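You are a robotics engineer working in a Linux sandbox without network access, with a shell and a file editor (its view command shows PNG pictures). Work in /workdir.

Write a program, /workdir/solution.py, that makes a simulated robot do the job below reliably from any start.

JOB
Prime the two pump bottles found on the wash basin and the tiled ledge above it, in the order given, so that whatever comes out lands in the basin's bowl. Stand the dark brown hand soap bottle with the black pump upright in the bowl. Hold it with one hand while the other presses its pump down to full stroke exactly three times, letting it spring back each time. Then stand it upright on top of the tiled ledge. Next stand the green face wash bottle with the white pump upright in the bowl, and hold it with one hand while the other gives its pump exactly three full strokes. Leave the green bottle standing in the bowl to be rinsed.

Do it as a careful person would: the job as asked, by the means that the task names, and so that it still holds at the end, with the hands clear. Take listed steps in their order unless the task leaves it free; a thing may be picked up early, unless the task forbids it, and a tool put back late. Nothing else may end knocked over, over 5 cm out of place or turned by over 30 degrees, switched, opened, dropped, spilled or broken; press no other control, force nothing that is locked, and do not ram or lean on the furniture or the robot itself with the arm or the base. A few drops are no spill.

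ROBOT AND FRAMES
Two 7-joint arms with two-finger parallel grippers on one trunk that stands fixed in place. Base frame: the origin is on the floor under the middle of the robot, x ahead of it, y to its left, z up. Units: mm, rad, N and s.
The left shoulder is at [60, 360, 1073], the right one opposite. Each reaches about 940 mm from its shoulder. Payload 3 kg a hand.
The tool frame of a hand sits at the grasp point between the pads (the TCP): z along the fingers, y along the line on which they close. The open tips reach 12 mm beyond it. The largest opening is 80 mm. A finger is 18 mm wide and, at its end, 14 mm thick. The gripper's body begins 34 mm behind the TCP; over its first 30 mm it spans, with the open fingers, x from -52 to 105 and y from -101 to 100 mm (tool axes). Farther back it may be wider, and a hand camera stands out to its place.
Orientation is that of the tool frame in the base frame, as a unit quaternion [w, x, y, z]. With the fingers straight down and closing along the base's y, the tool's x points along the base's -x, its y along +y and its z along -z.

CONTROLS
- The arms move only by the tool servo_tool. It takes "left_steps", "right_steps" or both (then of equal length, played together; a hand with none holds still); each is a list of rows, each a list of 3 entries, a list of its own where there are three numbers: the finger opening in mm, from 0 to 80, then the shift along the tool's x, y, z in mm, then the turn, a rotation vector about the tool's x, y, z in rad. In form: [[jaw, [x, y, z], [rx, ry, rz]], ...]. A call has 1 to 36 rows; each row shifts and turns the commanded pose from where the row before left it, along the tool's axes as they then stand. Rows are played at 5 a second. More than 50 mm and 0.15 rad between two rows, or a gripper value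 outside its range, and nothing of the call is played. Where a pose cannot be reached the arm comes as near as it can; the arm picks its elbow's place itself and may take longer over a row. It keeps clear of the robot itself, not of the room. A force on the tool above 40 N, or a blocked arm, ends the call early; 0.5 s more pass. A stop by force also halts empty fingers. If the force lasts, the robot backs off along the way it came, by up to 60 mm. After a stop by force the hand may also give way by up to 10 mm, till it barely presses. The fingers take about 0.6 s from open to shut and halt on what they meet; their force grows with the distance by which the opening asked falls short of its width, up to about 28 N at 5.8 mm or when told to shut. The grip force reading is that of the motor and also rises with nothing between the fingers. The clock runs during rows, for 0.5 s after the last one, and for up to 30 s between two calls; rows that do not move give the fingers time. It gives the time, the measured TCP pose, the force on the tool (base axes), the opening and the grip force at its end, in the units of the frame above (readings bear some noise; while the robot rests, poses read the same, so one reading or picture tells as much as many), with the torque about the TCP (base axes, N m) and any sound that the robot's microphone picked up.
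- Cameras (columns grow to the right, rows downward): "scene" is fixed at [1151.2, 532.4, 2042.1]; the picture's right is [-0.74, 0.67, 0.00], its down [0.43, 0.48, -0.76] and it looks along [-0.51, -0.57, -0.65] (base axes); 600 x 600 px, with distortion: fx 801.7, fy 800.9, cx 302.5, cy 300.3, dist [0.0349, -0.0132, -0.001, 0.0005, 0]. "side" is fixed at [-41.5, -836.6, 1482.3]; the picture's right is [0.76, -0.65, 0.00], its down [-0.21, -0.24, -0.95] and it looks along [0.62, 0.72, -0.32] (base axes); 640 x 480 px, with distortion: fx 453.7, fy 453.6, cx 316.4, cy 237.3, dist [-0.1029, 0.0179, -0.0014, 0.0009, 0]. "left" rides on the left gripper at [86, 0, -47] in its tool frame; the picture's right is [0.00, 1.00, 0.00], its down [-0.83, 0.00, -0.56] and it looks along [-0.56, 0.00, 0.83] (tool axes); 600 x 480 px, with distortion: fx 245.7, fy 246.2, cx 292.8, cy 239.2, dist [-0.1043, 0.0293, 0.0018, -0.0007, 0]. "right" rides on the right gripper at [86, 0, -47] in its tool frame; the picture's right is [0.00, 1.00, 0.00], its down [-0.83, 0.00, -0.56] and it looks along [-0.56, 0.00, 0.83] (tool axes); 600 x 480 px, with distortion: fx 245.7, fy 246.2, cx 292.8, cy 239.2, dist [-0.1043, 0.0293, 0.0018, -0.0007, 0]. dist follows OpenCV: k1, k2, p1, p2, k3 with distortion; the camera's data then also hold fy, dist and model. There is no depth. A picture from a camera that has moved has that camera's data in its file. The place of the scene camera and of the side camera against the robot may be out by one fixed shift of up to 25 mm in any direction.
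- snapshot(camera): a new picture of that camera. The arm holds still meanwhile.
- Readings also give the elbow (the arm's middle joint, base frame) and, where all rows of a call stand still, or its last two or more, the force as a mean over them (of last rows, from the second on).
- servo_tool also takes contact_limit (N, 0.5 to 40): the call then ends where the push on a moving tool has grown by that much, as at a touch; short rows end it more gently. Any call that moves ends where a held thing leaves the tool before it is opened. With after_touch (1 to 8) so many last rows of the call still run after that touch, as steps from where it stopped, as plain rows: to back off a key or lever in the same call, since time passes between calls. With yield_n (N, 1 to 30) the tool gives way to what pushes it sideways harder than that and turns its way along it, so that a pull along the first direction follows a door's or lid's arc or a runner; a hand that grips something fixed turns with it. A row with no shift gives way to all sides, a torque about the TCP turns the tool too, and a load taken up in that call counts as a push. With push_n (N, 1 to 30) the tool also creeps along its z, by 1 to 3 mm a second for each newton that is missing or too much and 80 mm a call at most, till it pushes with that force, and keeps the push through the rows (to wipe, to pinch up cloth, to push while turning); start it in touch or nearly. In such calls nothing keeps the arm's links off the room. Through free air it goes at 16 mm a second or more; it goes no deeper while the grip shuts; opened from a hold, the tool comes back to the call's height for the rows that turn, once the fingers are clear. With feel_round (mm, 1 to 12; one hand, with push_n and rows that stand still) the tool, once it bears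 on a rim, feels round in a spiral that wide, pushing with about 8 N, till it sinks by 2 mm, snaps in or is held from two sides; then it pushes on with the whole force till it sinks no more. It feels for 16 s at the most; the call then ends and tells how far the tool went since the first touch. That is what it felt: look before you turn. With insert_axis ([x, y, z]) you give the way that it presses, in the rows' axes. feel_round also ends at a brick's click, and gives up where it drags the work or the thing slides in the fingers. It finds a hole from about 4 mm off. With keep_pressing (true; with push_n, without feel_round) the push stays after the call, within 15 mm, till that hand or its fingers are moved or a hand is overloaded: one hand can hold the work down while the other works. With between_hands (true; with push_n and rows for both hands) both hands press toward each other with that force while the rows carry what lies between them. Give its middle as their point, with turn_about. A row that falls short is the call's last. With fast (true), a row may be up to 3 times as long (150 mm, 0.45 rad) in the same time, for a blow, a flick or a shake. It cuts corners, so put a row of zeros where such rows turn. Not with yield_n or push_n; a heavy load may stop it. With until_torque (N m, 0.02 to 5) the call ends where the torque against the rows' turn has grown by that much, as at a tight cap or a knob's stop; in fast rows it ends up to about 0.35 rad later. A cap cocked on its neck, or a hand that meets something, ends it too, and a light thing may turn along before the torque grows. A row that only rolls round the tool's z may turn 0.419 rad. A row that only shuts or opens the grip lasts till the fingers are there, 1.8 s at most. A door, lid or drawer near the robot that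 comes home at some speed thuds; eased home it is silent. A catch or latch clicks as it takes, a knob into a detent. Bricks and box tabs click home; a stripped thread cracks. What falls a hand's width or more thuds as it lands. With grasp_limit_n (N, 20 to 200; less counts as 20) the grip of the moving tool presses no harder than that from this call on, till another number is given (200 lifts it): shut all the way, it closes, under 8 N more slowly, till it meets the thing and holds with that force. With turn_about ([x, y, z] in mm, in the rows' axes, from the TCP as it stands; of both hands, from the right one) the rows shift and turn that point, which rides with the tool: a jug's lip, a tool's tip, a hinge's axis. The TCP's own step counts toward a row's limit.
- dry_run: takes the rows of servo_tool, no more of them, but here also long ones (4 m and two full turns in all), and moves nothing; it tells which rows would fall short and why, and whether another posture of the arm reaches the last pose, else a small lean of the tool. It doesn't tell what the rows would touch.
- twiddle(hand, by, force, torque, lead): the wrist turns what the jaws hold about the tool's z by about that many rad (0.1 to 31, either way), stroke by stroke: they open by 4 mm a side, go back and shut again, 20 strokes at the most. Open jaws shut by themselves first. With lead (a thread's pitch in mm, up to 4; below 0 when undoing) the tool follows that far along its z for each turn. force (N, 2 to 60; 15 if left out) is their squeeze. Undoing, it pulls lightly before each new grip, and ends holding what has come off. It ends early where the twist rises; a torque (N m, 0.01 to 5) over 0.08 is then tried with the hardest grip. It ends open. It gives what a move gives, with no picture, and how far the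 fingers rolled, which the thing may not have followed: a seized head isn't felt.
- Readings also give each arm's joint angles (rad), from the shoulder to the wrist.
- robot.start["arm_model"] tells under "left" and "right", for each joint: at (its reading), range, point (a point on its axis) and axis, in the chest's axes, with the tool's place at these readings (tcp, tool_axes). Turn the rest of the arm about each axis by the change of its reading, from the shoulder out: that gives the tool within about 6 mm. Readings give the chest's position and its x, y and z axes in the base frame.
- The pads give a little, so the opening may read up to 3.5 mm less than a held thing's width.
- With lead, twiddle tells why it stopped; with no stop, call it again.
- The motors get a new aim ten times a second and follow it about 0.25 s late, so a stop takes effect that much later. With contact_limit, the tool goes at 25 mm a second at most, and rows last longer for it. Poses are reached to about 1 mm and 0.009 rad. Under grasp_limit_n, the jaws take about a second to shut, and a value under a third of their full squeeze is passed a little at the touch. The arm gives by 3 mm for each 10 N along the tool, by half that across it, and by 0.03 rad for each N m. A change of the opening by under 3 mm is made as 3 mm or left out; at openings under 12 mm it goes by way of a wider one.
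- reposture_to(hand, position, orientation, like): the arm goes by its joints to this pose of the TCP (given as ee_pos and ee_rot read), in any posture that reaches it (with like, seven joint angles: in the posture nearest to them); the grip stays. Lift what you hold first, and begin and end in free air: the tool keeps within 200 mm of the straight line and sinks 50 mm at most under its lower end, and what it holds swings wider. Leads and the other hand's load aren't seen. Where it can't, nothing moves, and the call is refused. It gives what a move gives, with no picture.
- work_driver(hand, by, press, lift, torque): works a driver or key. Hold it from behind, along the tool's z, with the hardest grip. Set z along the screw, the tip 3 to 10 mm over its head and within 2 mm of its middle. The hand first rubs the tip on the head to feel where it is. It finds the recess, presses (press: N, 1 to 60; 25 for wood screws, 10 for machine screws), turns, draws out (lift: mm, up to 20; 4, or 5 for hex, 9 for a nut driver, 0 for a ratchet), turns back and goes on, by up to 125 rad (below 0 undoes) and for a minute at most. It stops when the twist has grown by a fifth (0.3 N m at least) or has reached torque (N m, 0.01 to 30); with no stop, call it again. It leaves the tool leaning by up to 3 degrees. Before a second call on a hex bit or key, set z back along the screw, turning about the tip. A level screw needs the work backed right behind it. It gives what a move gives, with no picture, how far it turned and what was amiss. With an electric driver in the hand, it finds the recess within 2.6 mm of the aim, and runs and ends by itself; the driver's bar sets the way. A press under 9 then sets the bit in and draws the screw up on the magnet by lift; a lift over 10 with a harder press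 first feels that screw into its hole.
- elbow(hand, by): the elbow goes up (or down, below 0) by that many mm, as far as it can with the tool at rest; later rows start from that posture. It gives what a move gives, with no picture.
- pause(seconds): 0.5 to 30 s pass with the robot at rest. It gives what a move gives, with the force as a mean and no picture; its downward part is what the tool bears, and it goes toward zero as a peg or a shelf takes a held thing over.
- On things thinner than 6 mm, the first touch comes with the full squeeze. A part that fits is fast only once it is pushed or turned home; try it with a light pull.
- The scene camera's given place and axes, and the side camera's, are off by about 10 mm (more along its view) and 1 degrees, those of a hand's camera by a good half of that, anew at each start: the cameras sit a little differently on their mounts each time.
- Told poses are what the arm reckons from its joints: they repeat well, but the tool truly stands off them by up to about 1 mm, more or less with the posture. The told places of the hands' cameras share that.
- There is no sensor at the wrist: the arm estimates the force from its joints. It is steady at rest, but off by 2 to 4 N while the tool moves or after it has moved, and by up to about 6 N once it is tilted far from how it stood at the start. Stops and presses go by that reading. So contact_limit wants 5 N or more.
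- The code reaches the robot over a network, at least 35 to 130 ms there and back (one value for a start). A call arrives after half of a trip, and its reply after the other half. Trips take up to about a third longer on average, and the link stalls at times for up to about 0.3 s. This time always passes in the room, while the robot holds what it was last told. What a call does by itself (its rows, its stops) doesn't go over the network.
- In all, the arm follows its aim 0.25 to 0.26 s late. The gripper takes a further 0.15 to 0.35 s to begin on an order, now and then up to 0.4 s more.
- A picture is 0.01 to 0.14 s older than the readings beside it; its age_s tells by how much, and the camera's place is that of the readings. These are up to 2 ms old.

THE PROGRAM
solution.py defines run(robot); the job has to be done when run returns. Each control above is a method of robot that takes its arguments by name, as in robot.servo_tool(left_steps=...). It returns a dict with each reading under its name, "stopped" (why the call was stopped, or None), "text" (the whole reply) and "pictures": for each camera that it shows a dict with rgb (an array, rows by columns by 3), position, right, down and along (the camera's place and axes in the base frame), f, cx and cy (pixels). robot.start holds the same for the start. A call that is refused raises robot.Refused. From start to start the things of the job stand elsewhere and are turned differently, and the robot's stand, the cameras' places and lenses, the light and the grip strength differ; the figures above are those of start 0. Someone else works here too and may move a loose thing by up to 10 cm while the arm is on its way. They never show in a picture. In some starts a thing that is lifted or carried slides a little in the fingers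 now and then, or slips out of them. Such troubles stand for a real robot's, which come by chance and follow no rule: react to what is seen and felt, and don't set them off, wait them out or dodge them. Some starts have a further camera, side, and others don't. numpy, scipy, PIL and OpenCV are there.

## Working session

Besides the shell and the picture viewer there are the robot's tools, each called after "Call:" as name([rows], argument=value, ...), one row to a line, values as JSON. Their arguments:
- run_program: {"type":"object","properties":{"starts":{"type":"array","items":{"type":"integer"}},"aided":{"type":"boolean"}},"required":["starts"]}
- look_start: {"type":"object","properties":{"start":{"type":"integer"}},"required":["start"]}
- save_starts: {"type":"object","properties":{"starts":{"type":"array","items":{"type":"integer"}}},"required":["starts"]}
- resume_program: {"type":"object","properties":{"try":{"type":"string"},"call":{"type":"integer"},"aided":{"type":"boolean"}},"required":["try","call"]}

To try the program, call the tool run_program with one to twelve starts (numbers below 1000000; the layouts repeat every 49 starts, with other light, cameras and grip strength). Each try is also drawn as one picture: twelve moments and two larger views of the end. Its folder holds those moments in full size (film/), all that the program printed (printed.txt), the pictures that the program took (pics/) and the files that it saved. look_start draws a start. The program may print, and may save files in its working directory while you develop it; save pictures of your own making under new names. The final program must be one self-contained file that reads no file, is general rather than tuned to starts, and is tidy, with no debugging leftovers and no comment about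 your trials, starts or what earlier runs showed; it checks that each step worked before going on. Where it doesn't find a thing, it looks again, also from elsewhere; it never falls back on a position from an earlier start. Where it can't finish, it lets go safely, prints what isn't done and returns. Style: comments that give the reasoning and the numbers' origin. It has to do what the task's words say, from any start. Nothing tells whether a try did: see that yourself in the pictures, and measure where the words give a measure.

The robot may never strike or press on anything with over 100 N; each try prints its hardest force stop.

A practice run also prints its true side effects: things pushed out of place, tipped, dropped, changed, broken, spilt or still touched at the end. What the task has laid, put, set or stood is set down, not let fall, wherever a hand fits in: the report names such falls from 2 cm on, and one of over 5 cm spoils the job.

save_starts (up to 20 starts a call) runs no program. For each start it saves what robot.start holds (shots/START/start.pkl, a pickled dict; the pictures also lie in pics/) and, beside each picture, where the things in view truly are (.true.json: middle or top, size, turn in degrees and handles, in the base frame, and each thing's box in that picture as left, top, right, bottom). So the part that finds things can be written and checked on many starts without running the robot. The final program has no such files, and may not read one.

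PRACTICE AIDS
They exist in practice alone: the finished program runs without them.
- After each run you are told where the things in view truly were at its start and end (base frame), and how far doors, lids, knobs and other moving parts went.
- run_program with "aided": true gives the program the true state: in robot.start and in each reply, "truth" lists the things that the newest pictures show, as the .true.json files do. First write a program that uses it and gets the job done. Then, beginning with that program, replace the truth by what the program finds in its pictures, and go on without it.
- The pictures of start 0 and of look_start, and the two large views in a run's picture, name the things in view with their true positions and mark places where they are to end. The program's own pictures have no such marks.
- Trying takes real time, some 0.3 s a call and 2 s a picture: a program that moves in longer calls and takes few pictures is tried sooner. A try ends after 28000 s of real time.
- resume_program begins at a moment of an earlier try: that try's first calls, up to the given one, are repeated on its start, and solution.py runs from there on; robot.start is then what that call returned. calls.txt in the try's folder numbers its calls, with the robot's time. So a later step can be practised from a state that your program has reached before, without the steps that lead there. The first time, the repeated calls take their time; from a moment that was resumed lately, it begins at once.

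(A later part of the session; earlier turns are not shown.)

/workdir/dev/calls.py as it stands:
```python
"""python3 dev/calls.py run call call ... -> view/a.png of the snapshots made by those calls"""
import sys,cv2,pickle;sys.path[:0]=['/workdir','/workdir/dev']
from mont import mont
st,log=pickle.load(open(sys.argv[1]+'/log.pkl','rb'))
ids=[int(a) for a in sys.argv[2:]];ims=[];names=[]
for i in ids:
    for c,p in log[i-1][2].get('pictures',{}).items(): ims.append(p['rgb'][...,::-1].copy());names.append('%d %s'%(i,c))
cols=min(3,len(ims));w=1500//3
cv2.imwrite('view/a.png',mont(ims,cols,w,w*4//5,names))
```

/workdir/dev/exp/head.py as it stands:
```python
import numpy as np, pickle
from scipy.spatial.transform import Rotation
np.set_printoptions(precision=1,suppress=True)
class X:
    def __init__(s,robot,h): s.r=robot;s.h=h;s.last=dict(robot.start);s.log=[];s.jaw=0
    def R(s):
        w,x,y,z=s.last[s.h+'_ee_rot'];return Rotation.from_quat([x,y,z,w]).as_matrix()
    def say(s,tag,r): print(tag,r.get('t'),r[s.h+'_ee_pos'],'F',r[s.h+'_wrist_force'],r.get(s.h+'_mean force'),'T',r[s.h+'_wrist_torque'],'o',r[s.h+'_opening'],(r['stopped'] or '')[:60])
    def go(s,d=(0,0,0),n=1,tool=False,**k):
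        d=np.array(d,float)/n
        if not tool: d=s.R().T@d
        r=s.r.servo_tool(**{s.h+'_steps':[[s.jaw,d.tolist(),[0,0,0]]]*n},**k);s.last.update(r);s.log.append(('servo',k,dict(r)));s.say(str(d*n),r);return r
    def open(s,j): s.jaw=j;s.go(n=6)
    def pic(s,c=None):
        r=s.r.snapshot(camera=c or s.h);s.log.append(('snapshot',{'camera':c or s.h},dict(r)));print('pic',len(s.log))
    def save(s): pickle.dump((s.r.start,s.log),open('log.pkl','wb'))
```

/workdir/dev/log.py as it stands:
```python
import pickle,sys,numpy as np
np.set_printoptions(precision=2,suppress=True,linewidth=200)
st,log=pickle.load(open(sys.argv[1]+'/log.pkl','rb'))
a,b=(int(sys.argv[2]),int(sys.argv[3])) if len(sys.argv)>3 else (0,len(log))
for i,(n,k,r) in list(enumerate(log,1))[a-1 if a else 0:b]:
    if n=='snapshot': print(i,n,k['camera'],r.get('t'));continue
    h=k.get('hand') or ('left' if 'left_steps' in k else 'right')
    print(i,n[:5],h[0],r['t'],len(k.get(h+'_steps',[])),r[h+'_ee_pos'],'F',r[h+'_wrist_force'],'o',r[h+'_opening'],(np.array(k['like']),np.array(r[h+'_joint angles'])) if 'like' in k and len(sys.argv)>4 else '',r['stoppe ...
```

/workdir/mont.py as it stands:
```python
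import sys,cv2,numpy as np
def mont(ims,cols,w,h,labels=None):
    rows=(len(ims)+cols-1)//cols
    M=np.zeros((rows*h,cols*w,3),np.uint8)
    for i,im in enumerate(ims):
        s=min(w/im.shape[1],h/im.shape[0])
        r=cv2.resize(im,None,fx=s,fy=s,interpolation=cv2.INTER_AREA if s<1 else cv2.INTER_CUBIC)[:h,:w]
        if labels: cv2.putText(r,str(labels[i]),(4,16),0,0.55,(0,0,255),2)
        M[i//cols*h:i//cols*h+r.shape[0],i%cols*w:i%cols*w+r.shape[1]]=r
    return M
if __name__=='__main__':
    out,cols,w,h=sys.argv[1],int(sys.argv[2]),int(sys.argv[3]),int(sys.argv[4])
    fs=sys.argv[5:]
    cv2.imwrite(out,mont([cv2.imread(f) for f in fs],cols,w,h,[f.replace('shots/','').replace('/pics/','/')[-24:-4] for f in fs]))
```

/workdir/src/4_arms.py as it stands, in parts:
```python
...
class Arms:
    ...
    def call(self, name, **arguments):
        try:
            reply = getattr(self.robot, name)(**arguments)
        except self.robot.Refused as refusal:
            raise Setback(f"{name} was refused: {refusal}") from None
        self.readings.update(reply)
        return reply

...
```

Call:
run_program(starts=[200,203,204,205,206,207,208,209,210,211,212,213])

```text
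start 200: the program ran to its end; ended at 387 s after 198 calls; force stops 0; side effects: none; picture: runs/016_start200/film.png
truly, at the start (base frame, mm): hand soap bottle middle [606.0, 64.0, 949.0], turned -43.0 degrees; wash basin bowl top [360.0, 255.0, 766.0], turned 180.0 degrees; hand soap pump middle [600.0, 65.0, 1041.0], slid to -0.0 (shut 0.0, open 11.0); tiled ledge top [750.0, -100.0, 1195.0], turned 180.0 degrees; face wash bottle middle [723.0, 93.0, 1261.0], turned 53.0 degrees; face wash pump middle [727.0, 89.0, 1349.0], slid to -0.0 (shut 0.0, open 11.0)
truly, at the end (base frame, mm): hand soap bottle middle [685.0, 451.0, 1264.0], turned -22.0 degrees; wash basin bowl top [360.0, 255.0, 766.0], turned 180.0 degrees; hand soap pump middle [679.0, 451.0, 1356.0], slid to -0.0 (shut 0.0, open 11.0); tiled ledge top [750.0, -100.0, 1195.0], turned 180.0 degrees; face wash bottle middle [318.0, 256.0, 833.0], turned -25.0 degrees; face wash pump middle [316.0, 251.0, 921.0], slid to -0.0 (shut 0.0, open 11.0)
truly, parts that move: hand soap pump slides from 0 (shut) to 11 (open) mm: -0 at the start, -0 to 11 on the way, -0 at the end; face wash pump slides from 0 (shut) to 11 (open) mm: -0 at the start, -0 to 11 on the way, -0 at the end; basin tap lever turns from 0 (shut) to 24 (open) degrees: -0 at the start, -0 to -0 on the way, -0 at the end; basin tap collar turns from -45 (shut) to 45 (open) degrees: 0 at the start, 0 to 0 on the way, 0 at the end; full flush key slides from 0 (shut) to 5 (open) mm: -0 at the start, -0 to -0 on the way, -0 at the end; dental wall cabinet right door turns from 0 (shut) to 100 (open) degrees: 0 at the start, 0 to 0 on the way, 0 at the end
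198 calls 198 cpu 76

start 203: the program ran to its end; ended at 422 s after 195 calls; force stops 1, the hardest at 40 N; side effects: none; picture: runs/016_start203/film.png
truly, at the start (base frame, mm): hand soap bottle middle [586.0, 6.0, 949.0], turned 35.0 degrees; wash basin bowl top [360.0, 155.0, 766.0], turned 180.0 degrees; hand soap pump middle [583.0, 0.0, 1041.0], slid to -0.0 (shut 0.0, open 11.0); tiled ledge top [750.0, -200.0, 1195.0], turned 180.0 degrees; face wash bottle middle [771.0, 23.0, 1261.0], turned 84.0 degrees; face wash pump middle [776.0, 22.0, 1349.0], slid to -0.0 (shut 0.0, open 11.0)
truly, at the end (base frame, mm): hand soap bottle middle [705.0, 274.0, 1264.0], turned -16.0 degrees; wash basin bowl top [360.0, 155.0, 766.0], turned 180.0 degrees; hand soap pump middle [699.0, 272.0, 1356.0], slid to -0.0 (shut 0.0, open 11.0); tiled ledge top [750.0, -200.0, 1195.0], turned 180.0 degrees; face wash bottle middle [332.0, 207.0, 833.0], turned -171.0 degrees; face wash pump middle [331.0, 213.0, 921.0], slid to -0.0 (shut 0.0, open 11.0)
truly, parts that move: hand soap pump slides from 0 (shut) to 11 (open) mm: -0 at the start, -0 to 11 on the way, -0 at the end; face wash pump slides from 0 (shut) to 11 (open) mm: -0 at the start, -0 to 11 on the way, -0 at the end; dental wall cabinet right door turns from 0 (shut) to 100 (open) degrees: 0 at the start, 0 to 0 on the way, 0 at the end; vanity mirror glass turns from 0 (shut) to 50 (open) degrees: 0 at the start, 0 to 0 on the way, 0 at the end; basin tap lever turns from 0 (shut) to 24 (open) degrees: -0 at the start, -0 to -0 on the way, -0 at the end; basin tap collar turns from -45 (shut) to 45 (open) degrees: 0 at the start, 0 to 0 on the way, 0 at the end
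15 Setback: the left arm strays from the posture that was foreseen
195 calls 195 cpu 109

start 204: the program ran to its end; ended at 390 s after 191 calls; force stops 0; side effects: none; picture: runs/016_start204/film.png
truly, at the start (base frame, mm): hand soap bottle middle [649.0, 33.0, 949.0], turned 48.0 degrees; wash basin bowl top [410.0, 155.0, 766.0], turned -180.0 degrees; hand soap pump middle [648.0, 27.0, 1041.0], slid to -0.0 (shut 0.0, open 11.0); tiled ledge top [800.0, -200.0, 1195.0], turned -180.0 degrees; face wash bottle middle [727.0, 168.0, 1261.0], turned -95.0 degrees; face wash pump middle [722.0, 168.0, 1349.0], slid to -0.0 (shut 0.0, open 11.0)
truly, at the end (base frame, mm): hand soap bottle middle [756.0, -104.0, 1264.0], turned 124.0 degrees; wash basin bowl top [410.0, 155.0, 766.0], turned -180.0 degrees; hand soap pump middle [761.0, -107.0, 1356.0], slid to -0.0 (shut 0.0, open 11.0); tiled ledge top [800.0, -200.0, 1195.0], turned -180.0 degrees; face wash bottle middle [368.0, 156.0, 833.0], turned -35.0 degrees; face wash pump middle [365.0, 152.0, 921.0], slid to -0.0 (shut 0.0, open 11.0)
truly, parts that move: hand soap pump slides from 0 (shut) to 11 (open) mm: -0 at the start, -0 to 11 on the way, -0 at the end; face wash pump slides from 0 (shut) to 11 (open) mm: -0 at the start, -0 to 11 on the way, -0 at the end; dental wall cabinet right door turns from 0 (shut) to 100 (open) degrees: 0 at the start, 0 to 0 on the way, 0 at the end; vanity mirror glass turns from 0 (shut) to 50 (open) degrees: 0 at the start, 0 to 0 on the way, 0 at the end; basin tap lever turns from 0 (shut) to 24 (open) degrees: -0 at the start, -0 to -0 on the way, -0 at the end; basin tap collar turns from -45 (shut) to 45 (open)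 degrees: 0 at the start, 0 to 0 on the way, 0 at the end; full flush key slides from 0 (shut) to 5 (open) mm: -0 at the start, -0 to -0 on the way, -0 at the end; short flush key slides from 0 (shut) to 5 (open) mm: -0 at the start, -0 to -0 on the way, -0 at the end
191 calls 191 cpu 92

start 205: the program ran to its end; ended at 386 s after 193 calls; force stops 0; side effects: none; picture: runs/016_start205/film.png
truly, at the start (base frame, mm): hand soap bottle middle [603.0, 79.0, 949.0], turned 54.0 degrees; wash basin bowl top [360.0, 255.0, 766.0], turned 180.0 degrees; hand soap pump middle [602.0, 73.0, 1041.0], slid to -0.0 (shut 0.0, open 11.0); tiled ledge top [750.0, -100.0, 1195.0], turned 180.0 degrees; face wash bottle middle [692.0, 89.0, 1261.0], turned -56.0 degrees; face wash pump middle [688.0, 86.0, 1349.0], slid to -0.0 (shut 0.0, open 11.0)
truly, at the end (base frame, mm): hand soap bottle middle [720.0, 294.0, 1264.0], turned 166.0 degrees; wash basin bowl top [360.0, 255.0, 766.0], turned 180.0 degrees; hand soap pump middle [726.0, 295.0, 1356.0], slid to -0.0 (shut 0.0, open 11.0); tiled ledge top [750.0, -100.0, 1195.0], turned 180.0 degrees; face wash bottle middle [329.0, 309.0, 833.0], turned -125.0 degrees; face wash pump middle [325.0, 312.0, 921.0], slid to -0.0 (shut 0.0, open 11.0)
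truly, parts that move: hand soap pump slides from 0 (shut) to 11 (open) mm: -0 at the start, -0 to 11 on the way, -0 at the end; face wash pump slides from 0 (shut) to 11 (open) mm: -0 at the start, -0 to 11 on the way, -0 at the end; basin tap lever turns from 0 (shut) to 24 (open) degrees: -0 at the start, -0 to -0 on the way, -0 at the end; basin tap collar turns from -45 (shut) to 45 (open) degrees: 0 at the start, 0 to 0 on the way, 0 at the end
193 calls 193 cpu 83

start 206: the program ran to its end; ended at 400 s after 187 calls; force stops 1, the hardest at 40 N; side effects: none; picture: runs/016_start206/film.png
truly, at the start (base frame, mm): hand soap bottle middle [614.0, 132.0, 949.0], turned 155.0 degrees; wash basin bowl top [410.0, 255.0, 766.0], turned -180.0 degrees; hand soap pump middle [620.0, 132.0, 1041.0], slid to -0.0 (shut 0.0, open 11.0); tiled ledge top [800.0, -100.0, 1195.0], turned -180.0 degrees; face wash bottle middle [802.0, 376.0, 1261.0], turned -39.0 degrees; face wash pump middle [799.0, 372.0, 1349.0], slid to -0.0 (shut 0.0, open 11.0); deodorant cap middle [782.0, -348.0, 1306.0], turned -120.0 degrees; body oil cap middle [778.0, -408.0, 1311.0], turned -120.0 degrees; deodorant stick middle [782.0, -348.0, 1245.0], turned -120.0 degrees; body oil bottle middle [778.0, -408.0, 1248.0], turned -120.0 degrees; hair paste cap middle [782.0, -465.0, 1270.0], turned -120.0 degrees; hair paste pot middle [782.0, -465.0, 1230.0], turned -120.0 degrees; serum bottle middle [822.0, -326.0, 1265.0], turned -120.0 degrees; serum cap middle [822.0, -326.0, 1348.0], turned -120.0 degrees; perfume cap middle [824.0, -428.0, 1341.0], turned -120.0 degrees; perfume bottle middle [824.0, -428.0, 1261.0], turned -120.0 degrees
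truly, at the end (base frame, mm): hand soap bottle middle [757.0, 179.0, 1264.0], turned 170.0 degrees; wash basin bowl top [410.0, 255.0, 766.0], turned -180.0 degrees; hand soap pump middle [763.0, 181.0, 1356.0], slid to -0.0 (shut 0.0, open 11.0); tiled ledge top [800.0, -100.0, 1195.0], turned -180.0 degrees; face wash bottle middle [384.0, 312.0, 833.0], turned -129.0 degrees; face wash pump middle [380.0, 315.0, 921.0], slid to -0.0 (shut 0.0, open 11.0)
truly, parts that move: hand soap pump slides from 0 (shut) to 11 (open) mm: -0 at the start, -0 to 11 on the way, -0 at the end; face wash pump slides from 0 (shut) to 11 (open) mm: -0 at the start, -0 to 11 on the way, -0 at the end; basin tap lever turns from 0 (shut) to 24 (open) degrees: -0 at the start, -0 to -0 on the way, -0 at the end; basin tap collar turns from -45 (shut) to 45 (open) degrees: 0 at the start, 0 to 0 on the way, 0 at the end
187 calls 187 cpu 88

start 207: the program ran to its end; ended at 512 s after 214 calls; force stops 0; side effects: pump tipped; picture: runs/016_start207/film.png
truly, at the start (base frame, mm): hand soap bottle middle [615.0, 41.0, 949.0], turned -37.0 degrees; wash basin bowl top [410.0, 155.0, 766.0], turned 180.0 degrees; hand soap pump middle [609.0, 42.0, 1041.0], slid to -0.0 (shut 0.0, open 11.0); tiled ledge top [800.0, -200.0, 1195.0], turned 180.0 degrees; face wash bottle middle [743.0, 52.0, 1261.0], turned 125.0 degrees; face wash pump middle [747.0, 55.0, 1349.0], slid to -0.0 (shut 0.0, open 11.0)
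truly, at the end (base frame, mm): hand soap bottle middle [755.0, -142.0, 1264.0], turned 73.0 degrees; wash basin bowl top [410.0, 155.0, 766.0], turned 180.0 degrees; hand soap pump middle [756.0, -148.0, 1356.0], slid to -0.0 (shut 0.0, open 11.0); tiled ledge top [800.0, -200.0, 1195.0], turned 180.0 degrees; face wash bottle middle [404.0, 108.0, 797.0], turned 70.0 degrees; face wash pump middle [322.0, 142.0, 801.0], slid to -0.0 (shut 0.0, open 11.0)
truly, parts that move: hand soap pump slides from 0 (shut) to 11 (open) mm: -0 at the start, -0 to 11 on the way, -0 at the end; face wash pump slides from 0 (shut) to 11 (open) mm: -0 at the start, -0 to 0.1 on the way, -0 at the end; dental wall cabinet right door turns from 0 (shut) to 100 (open) degrees: 0 at the start, 0 to 0 on the way, 0 at the end; basin tap lever turns from 0 (shut) to 24 (open) degrees: -0 at the start, -0 to -0 on the way, -0 at the end; basin tap collar turns from -45 (shut) to 45 (open) degrees: 0 at the start, 0 to 1.3 on the way, 1.3 at the end; full flush key slides from 0 (shut) to 5 (open) mm: -0 at the start, -0 to -0 on the way, -0 at the end; short flush key slides from 0 (shut) to 5 (open) mm: -0 at the start, -0 to -0 on the way, -0 at the end
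128 Setback: the left hand stayed 62 mm short: stopped in row 11 (left hand): the held thing left the tool; the commanded pose is now the measured one
149 Setback: the face wash bottle doesn't stand as it seemed to
179 Setback: the left arm strays from the posture that was foreseen
214 Giving up: the face wash bottle isn't seen standing anywhere.
214 Not done: prime the face wash in the bowl.
214 The face wash bottle wasn't seen standing at the end.
214 calls 214 cpu 158

start 208: the program ran to its end; ended at 385 s after 191 calls; force stops 0; side effects: none; picture: runs/016_start208/film.png
truly, at the start (base frame, mm): hand soap bottle middle [612.0, -64.0, 949.0], turned -174.0 degrees; wash basin bowl top [360.0, 105.0, 766.0], turned -180.0 degrees; hand soap pump middle [617.0, -60.0, 1041.0], slid to -0.0 (shut 0.0, open 11.0); tiled ledge top [750.0, -250.0, 1195.0], turned -180.0 degrees; face wash bottle middle [703.0, -12.0, 1261.0], turned 10.0 degrees; face wash pump middle [704.0, -17.0, 1349.0], slid to -0.0 (shut 0.0, open 11.0); empty plaster box middle [721.0, 458.0, 1222.0], turned -110.0 degrees; basin tap lever middle [580.0, 117.0, 1009.0], turned to -0.0 degrees (shut 0.0, open 24.0); basin tap collar middle [598.0, 117.0, 989.0], turned to 0.0 degrees (shut -45.0, open 45.0); basin plug middle [600.0, 350.0, 893.0], turned -180.0 degrees; brush head middle [548.0, 700.0, 1041.0], turned -90.0 degrees
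truly, at the end (base frame, mm): hand soap bottle middle [705.0, 262.0, 1264.0], turned -128.0 degrees; wash basin bowl top [360.0, 105.0, 766.0], turned -180.0 degrees; hand soap pump middle [706.0, 268.0, 1356.0], slid to -0.0 (shut 0.0, open 11.0); tiled ledge top [750.0, -250.0, 1195.0], turned -180.0 degrees; face wash bottle middle [333.0, 159.0, 833.0], turned 141.0 degrees; face wash pump middle [337.0, 163.0, 921.0], slid to -0.0 (shut 0.0, open 11.0)
truly, parts that move: hand soap pump slides from 0 (shut) to 11 (open) mm: -0 at the start, -0 to 11 on the way, -0 at the end; face wash pump slides from 0 (shut) to 11 (open) mm: -0 at the start, -0 to 11 on the way, -0 at the end; basin tap lever turns from 0 (shut) to 24 (open) degrees: -0 at the start, -0 to -0 on the way, -0 at the end; basin tap collar turns from -45 (shut) to 45 (open) degrees: 0 at the start, 0 to 0 on the way, 0 at the end; full flush key slides from 0 (shut) to 5 (open) mm: -0 at the start, -0 to -0 on the way, -0 at the end; electric toothbrush power button slides from 0 (shut) to 3 (open) mm: -0 at the start, -0 to -0 on the way, -0 at the end
191 calls 191 cpu 92

start 209: the program ran to its end; ended at 454 s after 219 calls; force stops 0; side effects: none; picture: runs/016_start209/film.png
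truly, at the start (base frame, mm): hand soap bottle middle [647.0, -15.0, 949.0], turned -13.0 degrees; wash basin bowl top [410.0, 155.0, 766.0], turned 180.0 degrees; hand soap pump middle [641.0, -17.0, 1041.0], slid to -0.0 (shut 0.0, open 11.0); tiled ledge top [800.0, -200.0, 1195.0], turned 180.0 degrees; face wash bottle middle [766.0, -69.0, 1261.0], turned -72.0 degrees; face wash pump middle [761.0, -71.0, 1349.0], slid to -0.0 (shut 0.0, open 11.0)
truly, at the end (base frame, mm): hand soap bottle middle [756.0, 198.0, 1264.0], turned 95.0 degrees; wash basin bowl top [410.0, 155.0, 766.0], turned 180.0 degrees; hand soap pump middle [759.0, 193.0, 1356.0], slid to -0.0 (shut 0.0, open 11.0); tiled ledge top [800.0, -200.0, 1195.0], turned 180.0 degrees; face wash bottle middle [385.0, 209.0, 833.0], turned -137.0 degrees; face wash pump middle [381.0, 213.0, 921.0], slid to -0.0 (shut 0.0, open 11.0)
truly, parts that move: hand soap pump slides from 0 (shut) to 11 (open) mm: -0 at the start, -0 to 11 on the way, -0 at the end; face wash pump slides from 0 (shut) to 11 (open) mm: -0 at the start, -0 to 11 on the way, -0 at the end; dental wall cabinet right door turns from 0 (shut) to 100 (open) degrees: 0 at the start, 0 to 0 on the way, 0 at the end; basin tap lever turns from 0 (shut) to 24 (open) degrees: -0 at the start, -0 to -0 on the way, -0 at the end; basin tap collar turns from -45 (shut) to 45 (open) degrees: 0 at the start, 0 to 0 on the way, 0 at the end; full flush key slides from 0 (shut) to 5 (open) mm: -0 at the start, -0 to -0 on the way, -0 at the end; electric toothbrush power button slides from 0 (shut) to 3 (open) mm: -0 at the start, -0 to -0 on the way, -0 at the end
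110 Setback: the hand soap bottle slid in the fingers
219 calls 219 cpu 101

start 210: the program ran to its end; ended at 416 s after 186 calls; force stops 0; side effects: none; picture: runs/016_start210/film.png
truly, at the start (base frame, mm): hand soap bottle middle [408.0, -401.0, 949.0], turned 110.0 degrees; wash basin bowl top [435.0, -74.0, 766.0], turned 135.0 degrees; hand soap pump middle [413.0, -405.0, 1041.0], slid to -0.0 (shut 0.0, open 11.0); tiled ledge top [460.0, -601.0, 1195.0], turned 135.0 degrees; face wash bottle middle [582.0, -466.0, 1261.0], turned 153.0 degrees; face wash pump middle [584.0, -461.0, 1349.0], slid to -0.0 (shut 0.0, open 11.0)
truly, at the end (base frame, mm): hand soap bottle middle [717.0, -302.0, 1264.0], turned 55.0 degrees; wash basin bowl top [435.0, -74.0, 766.0], turned 135.0 degrees; hand soap pump middle [716.0, -308.0, 1356.0], slid to -0.0 (shut 0.0, open 11.0); tiled ledge top [460.0, -601.0, 1195.0], turned 135.0 degrees; face wash bottle middle [499.0, -25.0, 833.0], turned 122.0 degrees; face wash pump middle [503.0, -22.0, 921.0], slid to -0.0 (shut 0.0, open 11.0); nose spray cap middle [553.0, -573.0, 1277.0], turned -170.0 degrees; deodorant cap middle [272.0, -764.0, 1306.0], turned -165.0 degrees; hay fever tablet box middle [499.0, -664.0, 1283.0], turned -141.0 degrees; nose spray bottle middle [553.0, -573.0, 1229.0], turned -170.0 degrees; serum cap middle [315.0, -776.0, 1348.0], turned -165.0 degrees; cotton pad box middle [484.0, -658.0, 1229.0], turned 133.0 degrees; deodorant stick middle [272.0, -764.0, 1245.0], turned -165.0 degrees; serum bottle middle [315.0, -776.0, 1265.0], turned -165.0 degrees
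truly, parts that move: hand soap pump slides from 0 (shut) to 11 (open) mm: -0 at the start, -0 to 11 on the way, -0 at the end; face wash pump slides from 0 (shut) to 11 (open) mm: -0 at the start, -0 to 11 on the way, -0 at the end; basin tap lever turns from 0 (shut) to 24 (open) degrees: -0 at the start, -0 to -0 on the way, -0 at the end; basin tap collar turns from -45 (shut) to 45 (open) degrees: 0 at the start, 0 to 0 on the way, 0 at the end; full flush key slides from 0 (shut) to 5 (open) mm: -0 at the start, -0 to -0 on the way, -0 at the end
186 calls 186 cpu 106

start 211: the program ran to its end; ended at 452 s after 209 calls; force stops 0; side effects: none; picture: runs/016_start211/film.png
truly, at the start (base frame, mm): hand soap bottle middle [695.0, 226.0, 949.0], turned 131.0 degrees; wash basin bowl top [460.0, 305.0, 766.0], turned -180.0 degrees; hand soap pump middle [701.0, 224.0, 1041.0], slid to -0.0 (shut 0.0, open 11.0); tiled ledge top [850.0, -50.0, 1195.0], turned -180.0 degrees; face wash bottle middle [794.0, 463.0, 1261.0], turned -69.0 degrees; face wash pump middle [789.0, 461.0, 1349.0], slid to -0.0 (shut 0.0, open 11.0); body oil cap middle [828.0, -358.0, 1311.0], turned -120.0 degrees; body oil bottle middle [828.0, -358.0, 1248.0], turned -120.0 degrees; deodorant cap middle [832.0, -298.0, 1306.0], turned -120.0 degrees; hair paste cap middle [832.0, -415.0, 1270.0], turned -120.0 degrees; deodorant stick middle [832.0, -298.0, 1245.0], turned -120.0 degrees; face wipe pack middle [802.0, -513.0, 1209.0]; perfume cap middle [874.0, -378.0, 1341.0], turned -120.0 degrees; perfume bottle middle [874.0, -378.0, 1261.0], turned -120.0 degrees; black basket middle [874.0, -352.0, 1242.0], turned 180.0 degrees; serum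 bottle middle [872.0, -276.0, 1265.0], turned -120.0 degrees
truly, at the end (base frame, mm): hand soap bottle middle [805.0, 5.0, 1264.0], turned 92.0 degrees; wash basin bowl top [460.0, 305.0, 766.0], turned -180.0 degrees; hand soap pump middle [808.0, 0.0, 1356.0], slid to -0.0 (shut 0.0, open 11.0); tiled ledge top [850.0, -50.0, 1195.0], turned -180.0 degrees; face wash bottle middle [430.0, 251.0, 833.0], turned -3.0 degrees; face wash pump middle [430.0, 246.0, 921.0], slid to -0.0 (shut 0.0, open 11.0)
truly, parts that move: hand soap pump slides from 0 (shut) to 11 (open) mm: -0 at the start, -0 to 11 on the way, -0 at the end; face wash pump slides from 0 (shut) to 11 (open) mm: -0 at the start, -0 to 11 on the way, -0 at the end; basin tap lever turns from 0 (shut) to 24 (open) degrees: -0 at the start, -0 to -0 on the way, -0 at the end; basin tap collar turns from -45 (shut) to 45 (open) degrees: 0 at the start, 0 to 0 on the way, 0 at the end; full flush key slides from 0 (shut) to 5 (open) mm: -0 at the start, -0 to -0 on the way, -0 at the end; short flush key slides from 0 (shut) to 5 (open) mm: -0 at the start, -0 to -0 on the way, -0 at the end
21 Setback: the hand soap bottle doesn't stand as it seemed to
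209 calls 209 cpu 103

start 212: the program ran to its end; ended at 389 s after 196 calls; force stops 0; side effects: none; picture: runs/016_start212/film.png
truly, at the start (base frame, mm): hand soap bottle middle [578.0, 98.0, 949.0], turned 54.0 degrees; wash basin bowl top [360.0, 205.0, 766.0], turned 180.0 degrees; hand soap pump middle [577.0, 92.0, 1041.0], slid to -0.0 (shut 0.0, open 11.0); tiled ledge top [750.0, -150.0, 1195.0], turned 180.0 degrees; face wash bottle middle [696.0, 125.0, 1261.0], turned -176.0 degrees; face wash pump middle [696.0, 130.0, 1349.0], slid to -0.0 (shut 0.0, open 11.0)
truly, at the end (base frame, mm): hand soap bottle middle [708.0, 445.0, 1264.0], turned -45.0 degrees; wash basin bowl top [360.0, 205.0, 766.0], turned 180.0 degrees; hand soap pump middle [702.0, 447.0, 1356.0], slid to -0.0 (shut 0.0, open 11.0); tiled ledge top [750.0, -150.0, 1195.0], turned 180.0 degrees; face wash bottle middle [322.0, 209.0, 833.0], turned -47.0 degrees; face wash pump middle [318.0, 205.0, 921.0], slid to -0.0 (shut 0.0, open 11.0)
truly, parts that move: hand soap pump slides from 0 (shut) to 11 (open) mm: -0 at the start, -0 to 11 on the way, -0 at the end; face wash pump slides from 0 (shut) to 11 (open) mm: -0 at the start, -0 to 11 on the way, -0 at the end; dental wall cabinet right door turns from 0 (shut) to 100 (open) degrees: 0 at the start, 0 to 0 on the way, 0 at the end; basin tap lever turns from 0 (shut) to 24 (open) degrees: -0 at the start, -0 to -0 on the way, -0 at the end; basin tap collar turns from -45 (shut) to 45 (open) degrees: 0 at the start, 0 to 0 on the way, 0 at the end; full flush key slides from 0 (shut) to 5 (open) mm: -0 at the start, -0 to -0 on the way, -0 at the end
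196 calls 196 cpu 86

start 213: the program ran to its end; ended at 385 s after 188 calls; force stops 0; side effects: none; picture: runs/016_start213/film.png
truly, at the start (base frame, mm): hand soap bottle middle [562.0, 65.0, 949.0], turned -163.0 degrees; wash basin bowl top [360.0, 205.0, 766.0], turned -180.0 degrees; hand soap pump middle [566.0, 69.0, 1041.0], slid to -0.0 (shut 0.0, open 11.0); tiled ledge top [750.0, -150.0, 1195.0], turned -180.0 degrees; face wash bottle middle [719.0, 327.0, 1261.0], turned -136.0 degrees; face wash pump middle [715.0, 331.0, 1349.0], slid to -0.0 (shut 0.0, open 11.0); deodorant cap middle [732.0, -398.0, 1306.0], turned -120.0 degrees; deodorant stick middle [732.0, -398.0, 1245.0], turned -120.0 degrees; body oil cap middle [728.0, -458.0, 1311.0], turned -120.0 degrees; body oil bottle middle [728.0, -458.0, 1248.0], turned -120.0 degrees; serum bottle middle [772.0, -376.0, 1265.0], turned -120.0 degrees; serum cap middle [772.0, -376.0, 1348.0], turned -120.0 degrees; hair paste cap middle [732.0, -515.0, 1270.0], turned -120.0 degrees; hair paste pot middle [732.0, -515.0, 1230.0], turned -120.0 degrees; black basket middle [774.0, -452.0, 1242.0], turned 180.0 degrees; perfume cap middle [774.0, -478.0, 1341.0], turned -120.0 degrees
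truly, at the end (base frame, mm): hand soap bottle middle [723.0, 65.0, 1264.0], turned -138.0 degrees; wash basin bowl top [360.0, 205.0, 766.0], turned -180.0 degrees; hand soap pump middle [725.0, 71.0, 1356.0], slid to -0.0 (shut 0.0, open 11.0); tiled ledge top [750.0, -150.0, 1195.0], turned -180.0 degrees; face wash bottle middle [324.0, 202.0, 833.0], turned -60.0 degrees; face wash pump middle [319.0, 199.0, 921.0], slid to -0.0 (shut 0.0, open 11.0)
truly, parts that move: hand soap pump slides from 0 (shut) to 11 (open) mm: -0 at the start, -0 to 11 on the way, -0 at the end; face wash pump slides from 0 (shut) to 11 (open) mm: -0 at the start, -0 to 11 on the way, -0 at the end; basin tap lever turns from 0 (shut) to 24 (open) degrees: -0 at the start, -0 to -0 on the way, -0 at the end; basin tap collar turns from -45 (shut) to 45 (open) degrees: 0 at the start, 0 to 0 on the way, 0 at the end
188 calls 188 cpu 77
```

```bash
cd /workdir; ls runs | tail -15; for s in 200 203 204 205 206 207 208 209 210 211 212 213; do echo "== $s"; grep -E "grip|lifted|down|stands|sunk|Setback|SPARE" runs/016_start$s/trace.txt | sed -E 's/  grip (left|right) ([0-9.]+) ([0-9.]+) ([0-9.]+) .*/\n  G\2 \3 f\4/; s/stopped in row [0-9]+ \([a-z]*/T/' | tr '\n' ' ' | sed 's/  */ /g; s/ G/\n G/g' | grep -E "lifted|Setback"; done
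```

```text
014_start201
014_start202
015_start200
016_start200
016_start203
016_start204
016_start205
016_start206
016_start207
016_start208
016_start209
016_start210
016_start211
016_start212
016_start213
== 200
 G58.0 27.7 f34.1 lifted 27.7 leg 27.7 leg 27.7 down T -0.5 27.7
 G58.0 28.5 f33.8 lifted 28.9 leg 28.9 leg 28.9 down T 14.1 28.9 stands? sank 0.0 3.4 sunk None -1.5
 G58.0 28.5 f34.0 lifted 28.5 leg 28.5 leg 28.5 down T 1.3 28.5
== 203
Setback: the left arm strays from the posture that was foreseen
 G58.0 27.7 f38.7 lifted 27.7 leg 27.7 leg 27.7 down T 0.0 27.7
 G58.0 28.5 f39.2 lifted 28.5 leg 28.5 leg 28.5 down T -0.5 28.5
 G58.0 28.5 f38.9 lifted 28.5 leg 28.5 leg 28.5 down T -0.2 28.5
== 204
 G58.0 27.8 f31.0 lifted 27.8 leg 27.8 leg 27.8 down T -0.5 27.8
 G58.0 27.6 f30.9 lifted 27.6 leg 27.6 leg 27.6 down T 0.4 27.6
 G58.0 28.4 f31.2 lifted 28.4 leg 28.4 leg 28.4 down T 0.5 28.4
== 205
 G58.0 27.6 f35.0 lifted 27.6 leg 27.6 leg 27.4 down T 2.6 27.4
 G58.0 28.3 f34.9 lifted 28.3 leg 28.3 leg 28.3 down T -0.5 28.2
 G58.0 28.3 f34.8 lifted 28.3 leg 28.1 leg 28.1 down T 2.5 28.1
== 206
 G58.0 28.5 f40.9 lifted 28.5 leg 28.5 leg 28.5 down T 0.1 28.5
 G58.0 28.5 f41.0 lifted 28.5 leg 28.5 leg 28.5 down T -0.5 28.5
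 G58.0 27.7 f40.9 lifted 27.7 leg 27.7 leg 27.7 down T 1.6 27.7
== 207
 G58.0 28.6 f21.9 lifted 28.6 leg 28.6 leg 28.6 down T -0.1 28.6
 G58.0 28.1 f22.3 lifted 28.1 leg 28.1 leg 28.1 down T 0.4 28.1
 G58.0 28.2 f21.8 lifted 28.2 Setback: the left hand stayed 62 mm short: T hand): the held thing left the tool; the commanded pose is now the measured one Setback: the face wash bottle doesn't stand as it seemed to Setback: the left arm strays from the posture that was foreseen 
== 208
 G58.0 28.6 f37.1 lifted 28.6 leg 28.6 leg 28.6 down T -0.6 28.6
 G58.0 28.6 f36.5 lifted 28.6 leg 28.6 leg 28.6 down T -0.0 28.6
 G58.0 27.9 f37.2 lifted 27.9 leg 27.9 leg 27.9 down T -0.3 27.9
== 209
 G58.0 28.4 f29.2 lifted 28.4 leg 28.4 leg 28.4 down T -0.0 28.4
 G58.0 28.4 f29.1 lifted 23.8 down T 26.4 23.8 sunk None 0.2 Setback: the hand soap bottle slid in the fingers
 G58.0 28.4 f29.0 lifted 28.4 leg 28.4 leg 28.4 down T 0.4 28.4
 G58.0 28.1 f28.9 lifted 28.1 leg 28.1 leg 28.1 down T 1.7 28.1
== 210
 G58.0 28.3 f41.7 lifted 28.3 leg 28.3 leg 28.3 down T -0.0 28.3
 G58.0 27.6 f41.8 lifted 27.6 leg 27.6 leg 27.6 down T -0.1 27.6
 G58.0 28.8 f42.6 lifted 28.8 leg 28.8 leg 28.8 down T 0.1 28.8
== 211
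Setback: the hand soap bottle doesn't stand as it seemed to
 G58.0 28.2 f42.2 lifted 28.2 leg 28.2 leg 28.2 down T -0.1 28.2
 G58.0 27.9 f41.8 lifted 27.9 leg 27.9 leg 27.9 down T 0.0 27.6
 G80.0 62.4 f42.0 lifted 62.4 leg 62.4 leg 61.8 down T 3.3 61.8
== 212
 G58.0 28.1 f42.7 lifted 28.1 leg 28.1 leg 28.1 down T -0.1 28.1
 G58.0 27.8 f42.1 lifted 27.8 leg 27.8 leg 27.8 down T 0.3 27.8
 G58.0 28.5 f41.6 lifted 28.5 leg 28.5 leg 28.5 down T 0.6 28.5
== 213
 G58.0 28.4 f43.2 lifted 28.4 leg 28.4 leg 28.4 down T -0.2 28.4
 G58.0 27.8 f43.2 lifted 27.8 leg 27.8 leg 27.8 down T 0.4 27.8
 G58.0 28.1 f43.6 lifted 28.1 leg 28.1 leg 28.1 down T 0.3 28.1
```

```bash
cd /workdir && sed -n '/move face wash/,$p' runs/016_start207/trace.txt | cut -c1-200; python3 dev/log.py runs/016_start207 122 135 | cut -c1-200; grep -h -B1 -A1 "force on the tool passed" runs/016_start20[36]/trace.txt | cut -c1-200
```

```text
-- move face wash left m119 (330,-105,1321 b25 t20 top) (-30,52,892 b90 t20 top) 240.7
  stage left off 0.03 merit 60
  grip left 58.0 28.2 21.8 [-3.9, 3.4, -1.9] [-1.1  2.9  0. ]
  lifted 28.2
Setback: the left hand stayed 62 mm short: stopped in row 11 (left hand): the held thing left the tool; the commanded pose is now the measured one
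  stage left off 0.01 merit 59
-- move face wash right m116 (-29,-52,893 b-80 t40 top) (-32,54,893 b20 t40 top) 320.5
  stage right off 0.00 merit 60
Setback: the face wash bottle doesn't stand as it seemed to
  stage left off 0.02 merit 60
  stage right off 0.02 merit 60
  stage left off 0.01 merit 60
-- prime left m129 (24,-67,892 b-85 t10 top) (24,-71,929 b35 t55 top) 426.1
Setback: the left arm strays from the posture that was foreseen
  stage left off 0.00 merit 60
  stage right off 0.01 merit 60
  stage left off 0.01 merit 60
  stage right off 0.01 merit 60
Giving up: the face wash bottle isn't seen standing anywhere.
Not done: prime the face wash in the bowl.
The face wash bottle wasn't seen standing at the end.
calls 214 cpu 158
122 snapshot left None
123 servo l 277.6 3 [715.5, 41.0, 1329.6] F [-2.8, 1.8, -2.9] o 58.0  
124 snapshot left None
125 servo l 279.3 4 [740.6, 51.9, 1320.3] F [-3.8, 2.1, -2.7] o 58.0  
126 servo l 281.6 6 [740.7, 52.0, 1320.9] F [-3.9, 3.4, -1.9] o 28.2  
127 servo l 283.2 5 [739.6, 52.1, 1360.1] F [-4.8, 2.8, -6.7] o 28.2  
128 servo l 285.8 15 [606.6, 84.1, 1374.5] F [-2.2, 2.8, -1.3] o 0.0  stopped in row 11 (left hand): the held thing left the tool; the commanded pose is now the measured one
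129 servo l 287.9 7 [570.0, 12.5, 1423.5] F [-2.4, 1.6, -3.5] o 0.0  
130 servo l 289.9 5 [507.1, 114.7, 1454.3] F [-1.4, 2.5, -1.2] o 80.1  
131 servo l 292.2 7 [389.1, 275.8, 1438.7] F [-1.7, 1.0, 1.0] o 80.1  
132 servo l 294.3 8 [230.8, 359.4, 1404.5] F [-1.8, 1.3, -0.1] o 80.1  
133 snapshot left None
134 snapshot right None
135 snapshot scene None
  stage left off 0.01 merit 54
    push 10.3 1.8 stopped in row 2 (left hand): the force on the tool passed its limit at 40 N (the readings are from after the stop); the commanded pose is now the measured one
    push 17.5 -1.3     push 24.9 -1.7 
```

View /workdir/runs/016_start207/film.png

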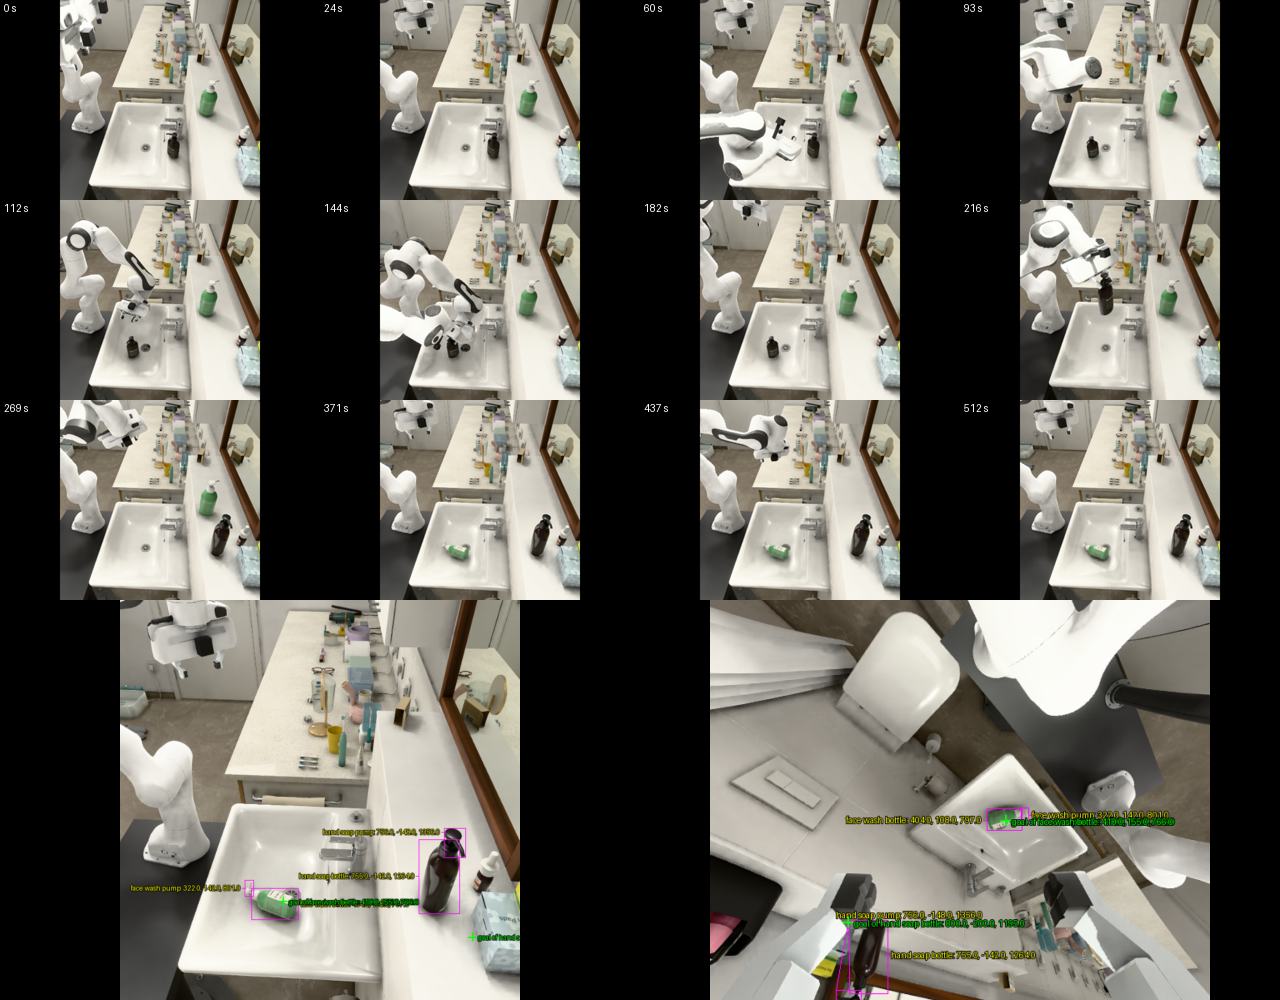

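```bash
cd /workdir
for s in 203 206; do python3 dev/log.py runs/016_start$s | grep -B4 -A2 "passed its limit" | cut -c1-130; echo; done; grep -h push runs/016_start*/trace.txt runs/014_start*/printed.txt | sed 's/  */ /g' | awk 'NR%3==1' | cut -c1-100; head -8 runs/016_start211/trace.txt; head -8 runs/016_start203/trace.txt; python3 dev/calls.py runs/016_start211 11 13 18 19 21 26
```

```text
176 servo l 383.5 9 [331.5, 208.1, 929.8] F [-6.5, -0.1, 26.3] o 0.0  
177 servo l 384.3 1 [331.5, 208.1, 929.7] F [-8.5, -0.6, 31.9] o 0.0  
178 servo l 386.3 7 [331.2, 207.7, 948.5] F [0.4, -1.3, -0.2] o 0.0  
179 pause r 387.9 0 [331.6, 204.2, 891.9] F [1.2, 0.5, 2.3] o 28.1  
180 servo l 390.5 9 [331.7, 207.4, 933.1] F [-3.1, -1.5, 13.2] o 0.0  stopped in row 9 (left hand): the force on the tool passed i
181 servo l 392.3 6 [331.2, 207.2, 953.9] F [0.1, -1.0, -1.2] o 0.0  
182 pause r 393.9 0 [331.7, 204.2, 891.9] F [1.0, 0.9, 1.6] o 28.1  

57 servo l 134.1 15 [357.9, 323.8, 1087.1] F [-0.4, 0.7, 0.5] o 0.0  
58 servo l 135.9 5 [383.5, 306.3, 995.0] F [-1.1, -0.1, 1.5] o 0.0  
59 servo l 137.7 6 [382.0, 308.2, 954.5] F [-0.4, -0.8, 1.5] o 0.0  
60 servo l 140.1 9 [382.9, 307.5, 935.1] F [-2.6, 0.6, 16.2] o 0.0  
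61 servo l 141.3 2 [383.3, 307.3, 937.3] F [-1.5, 0.2, 11.8] o 8.6  stopped in row 2 (left hand): the force on the tool passed its
62 servo l 143.3 7 [382.2, 309.2, 959.5] F [-0.2, -1.1, -1.3] o 0.0  
63 pause r 144.9 0 [383.0, 305.1, 899.4] F [3.6, -1.8, 3.8] o 27.3  

 push 14.5 0.6 push 16.3 -0.6 push 20.7 -0.7 
 push 17.8 1.8 push 19.7 0.4 push 23.2 0.0 
 push 14.9 1.1 push 17.4 -0.2 push 20.7 -0.8 push 26.5 -0.8 
 push 28.5 0.7 
 push 16.0 -0.6 push 20.4 -1.3 push 24.8 -1.4 
 push 15.3 1.0 push 20.1 0.7 
 push 15.8 2.2 push 18.6 0.5 push 20.1 -0.8 push 23.3 -1.1 
 push 29.7 0.6 
 push 17.5 -1.3 push 24.9 -1.7 
 push 24.8 -0.5 push 29.0 -0.6 
 push 16.5 0.5 push 20.4 -0.4 push 27.0 -0.5 
 push 21.3 -0.3 push 25.0 -1.4 push 30.6 -1.5 
 push 23.4 -0.2 push 32.3 -0.3 
 push 19.4 0.6 push 21.8 -0.8 push 25.6 -0.9 
 push 22.5 0.0 push 27.7 -0.1 
 push 17.0 -0.8 push 22.4 -1.1 
 push 21.1 0.6 
 push 14.6 0.4 push 17.4 -0.5 push 22.2 -0.6 
 push 16.0 1.6 push 18.5 0.3 push 20.8 -0.6 push 25.9 -0.6 
 push 14.8 0.4 push 16.0 -0.7 push 20.3 -1.5 push 25.2 -1.6 
 push 19.9 0.9 push 23.1 -0.1 push 30.5 -0.2 
 push 20.8 -1.2 push 25.1 -1.3 
 push 20.7 2.0 push 25.1 1.9 
 push 13.5 -0.2 push 15.7 -1.7 push 20.6 -1.7 
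 push 20.3 -1.0 push 28.1 -1.0 
 push 19.8 0.0 push 27.5 -0.1 
 push 17.6 -1.6 push 23.2 -1.6 
 push 18.3 1.5 push 22.9 0.8 push 27.5 0.8 
  room [('sc', 52, 0), ('ri', 15, 16), ('le', 76, 16), ('si', 56, 0)]
  room [('sc', 52, 0), ('ri', 13, 12), ('le', 79, 16), ('si', 52, 0), ('le', 58, 12), ('ri', 49, 16), ('sc', 52, 0), ('si', 61, 0)]
-- move hand soap right m113 (233,-81,1014 b30 t40 top) (8,-80,900 b-10 t40 top) 25.0
  stage right off 0.04 merit 60
Setback: the hand soap bottle doesn't stand as it seemed to
-- move hand soap right m109 (234,-80,1014 b30 t40 top) (-32,-55,900 b10 t40 top) 74.0
  stage right off 0.03 merit 60
  grip right 58.0 28.2 42.2 [0.7, 0.5, -3.2] [-0.1  0.3  0. ]
  room [('sc', 39, 0), ('ri', 64, 16), ('le', 69, 16), ('si', 45, 0)]
  room [('sc', 39, 0), ('ri', 64, 16), ('le', 70, 9), ('si', 40, 0), ('le', 70, 16), ('ri', 51, 16), ('sc', 39, 0), ('si', 42, 0)]
-- move hand soap left m99 (223,-148,1014 b-45 t30 top) (-28,57,900 b-130 t30 top) 26.1
Setback: the left arm strays from the posture that was foreseen
-- move hand soap right m105 (223,-148,1014 b-40 t50 top) (-41,1,901 b-40 t50 top) 61.9
  stage right off 0.01 merit 60
  grip right 58.0 27.7 38.7 [-0.3, 1.6, 5.1] [ 1.9 -0.2  0. ]
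  lifted 27.7
```

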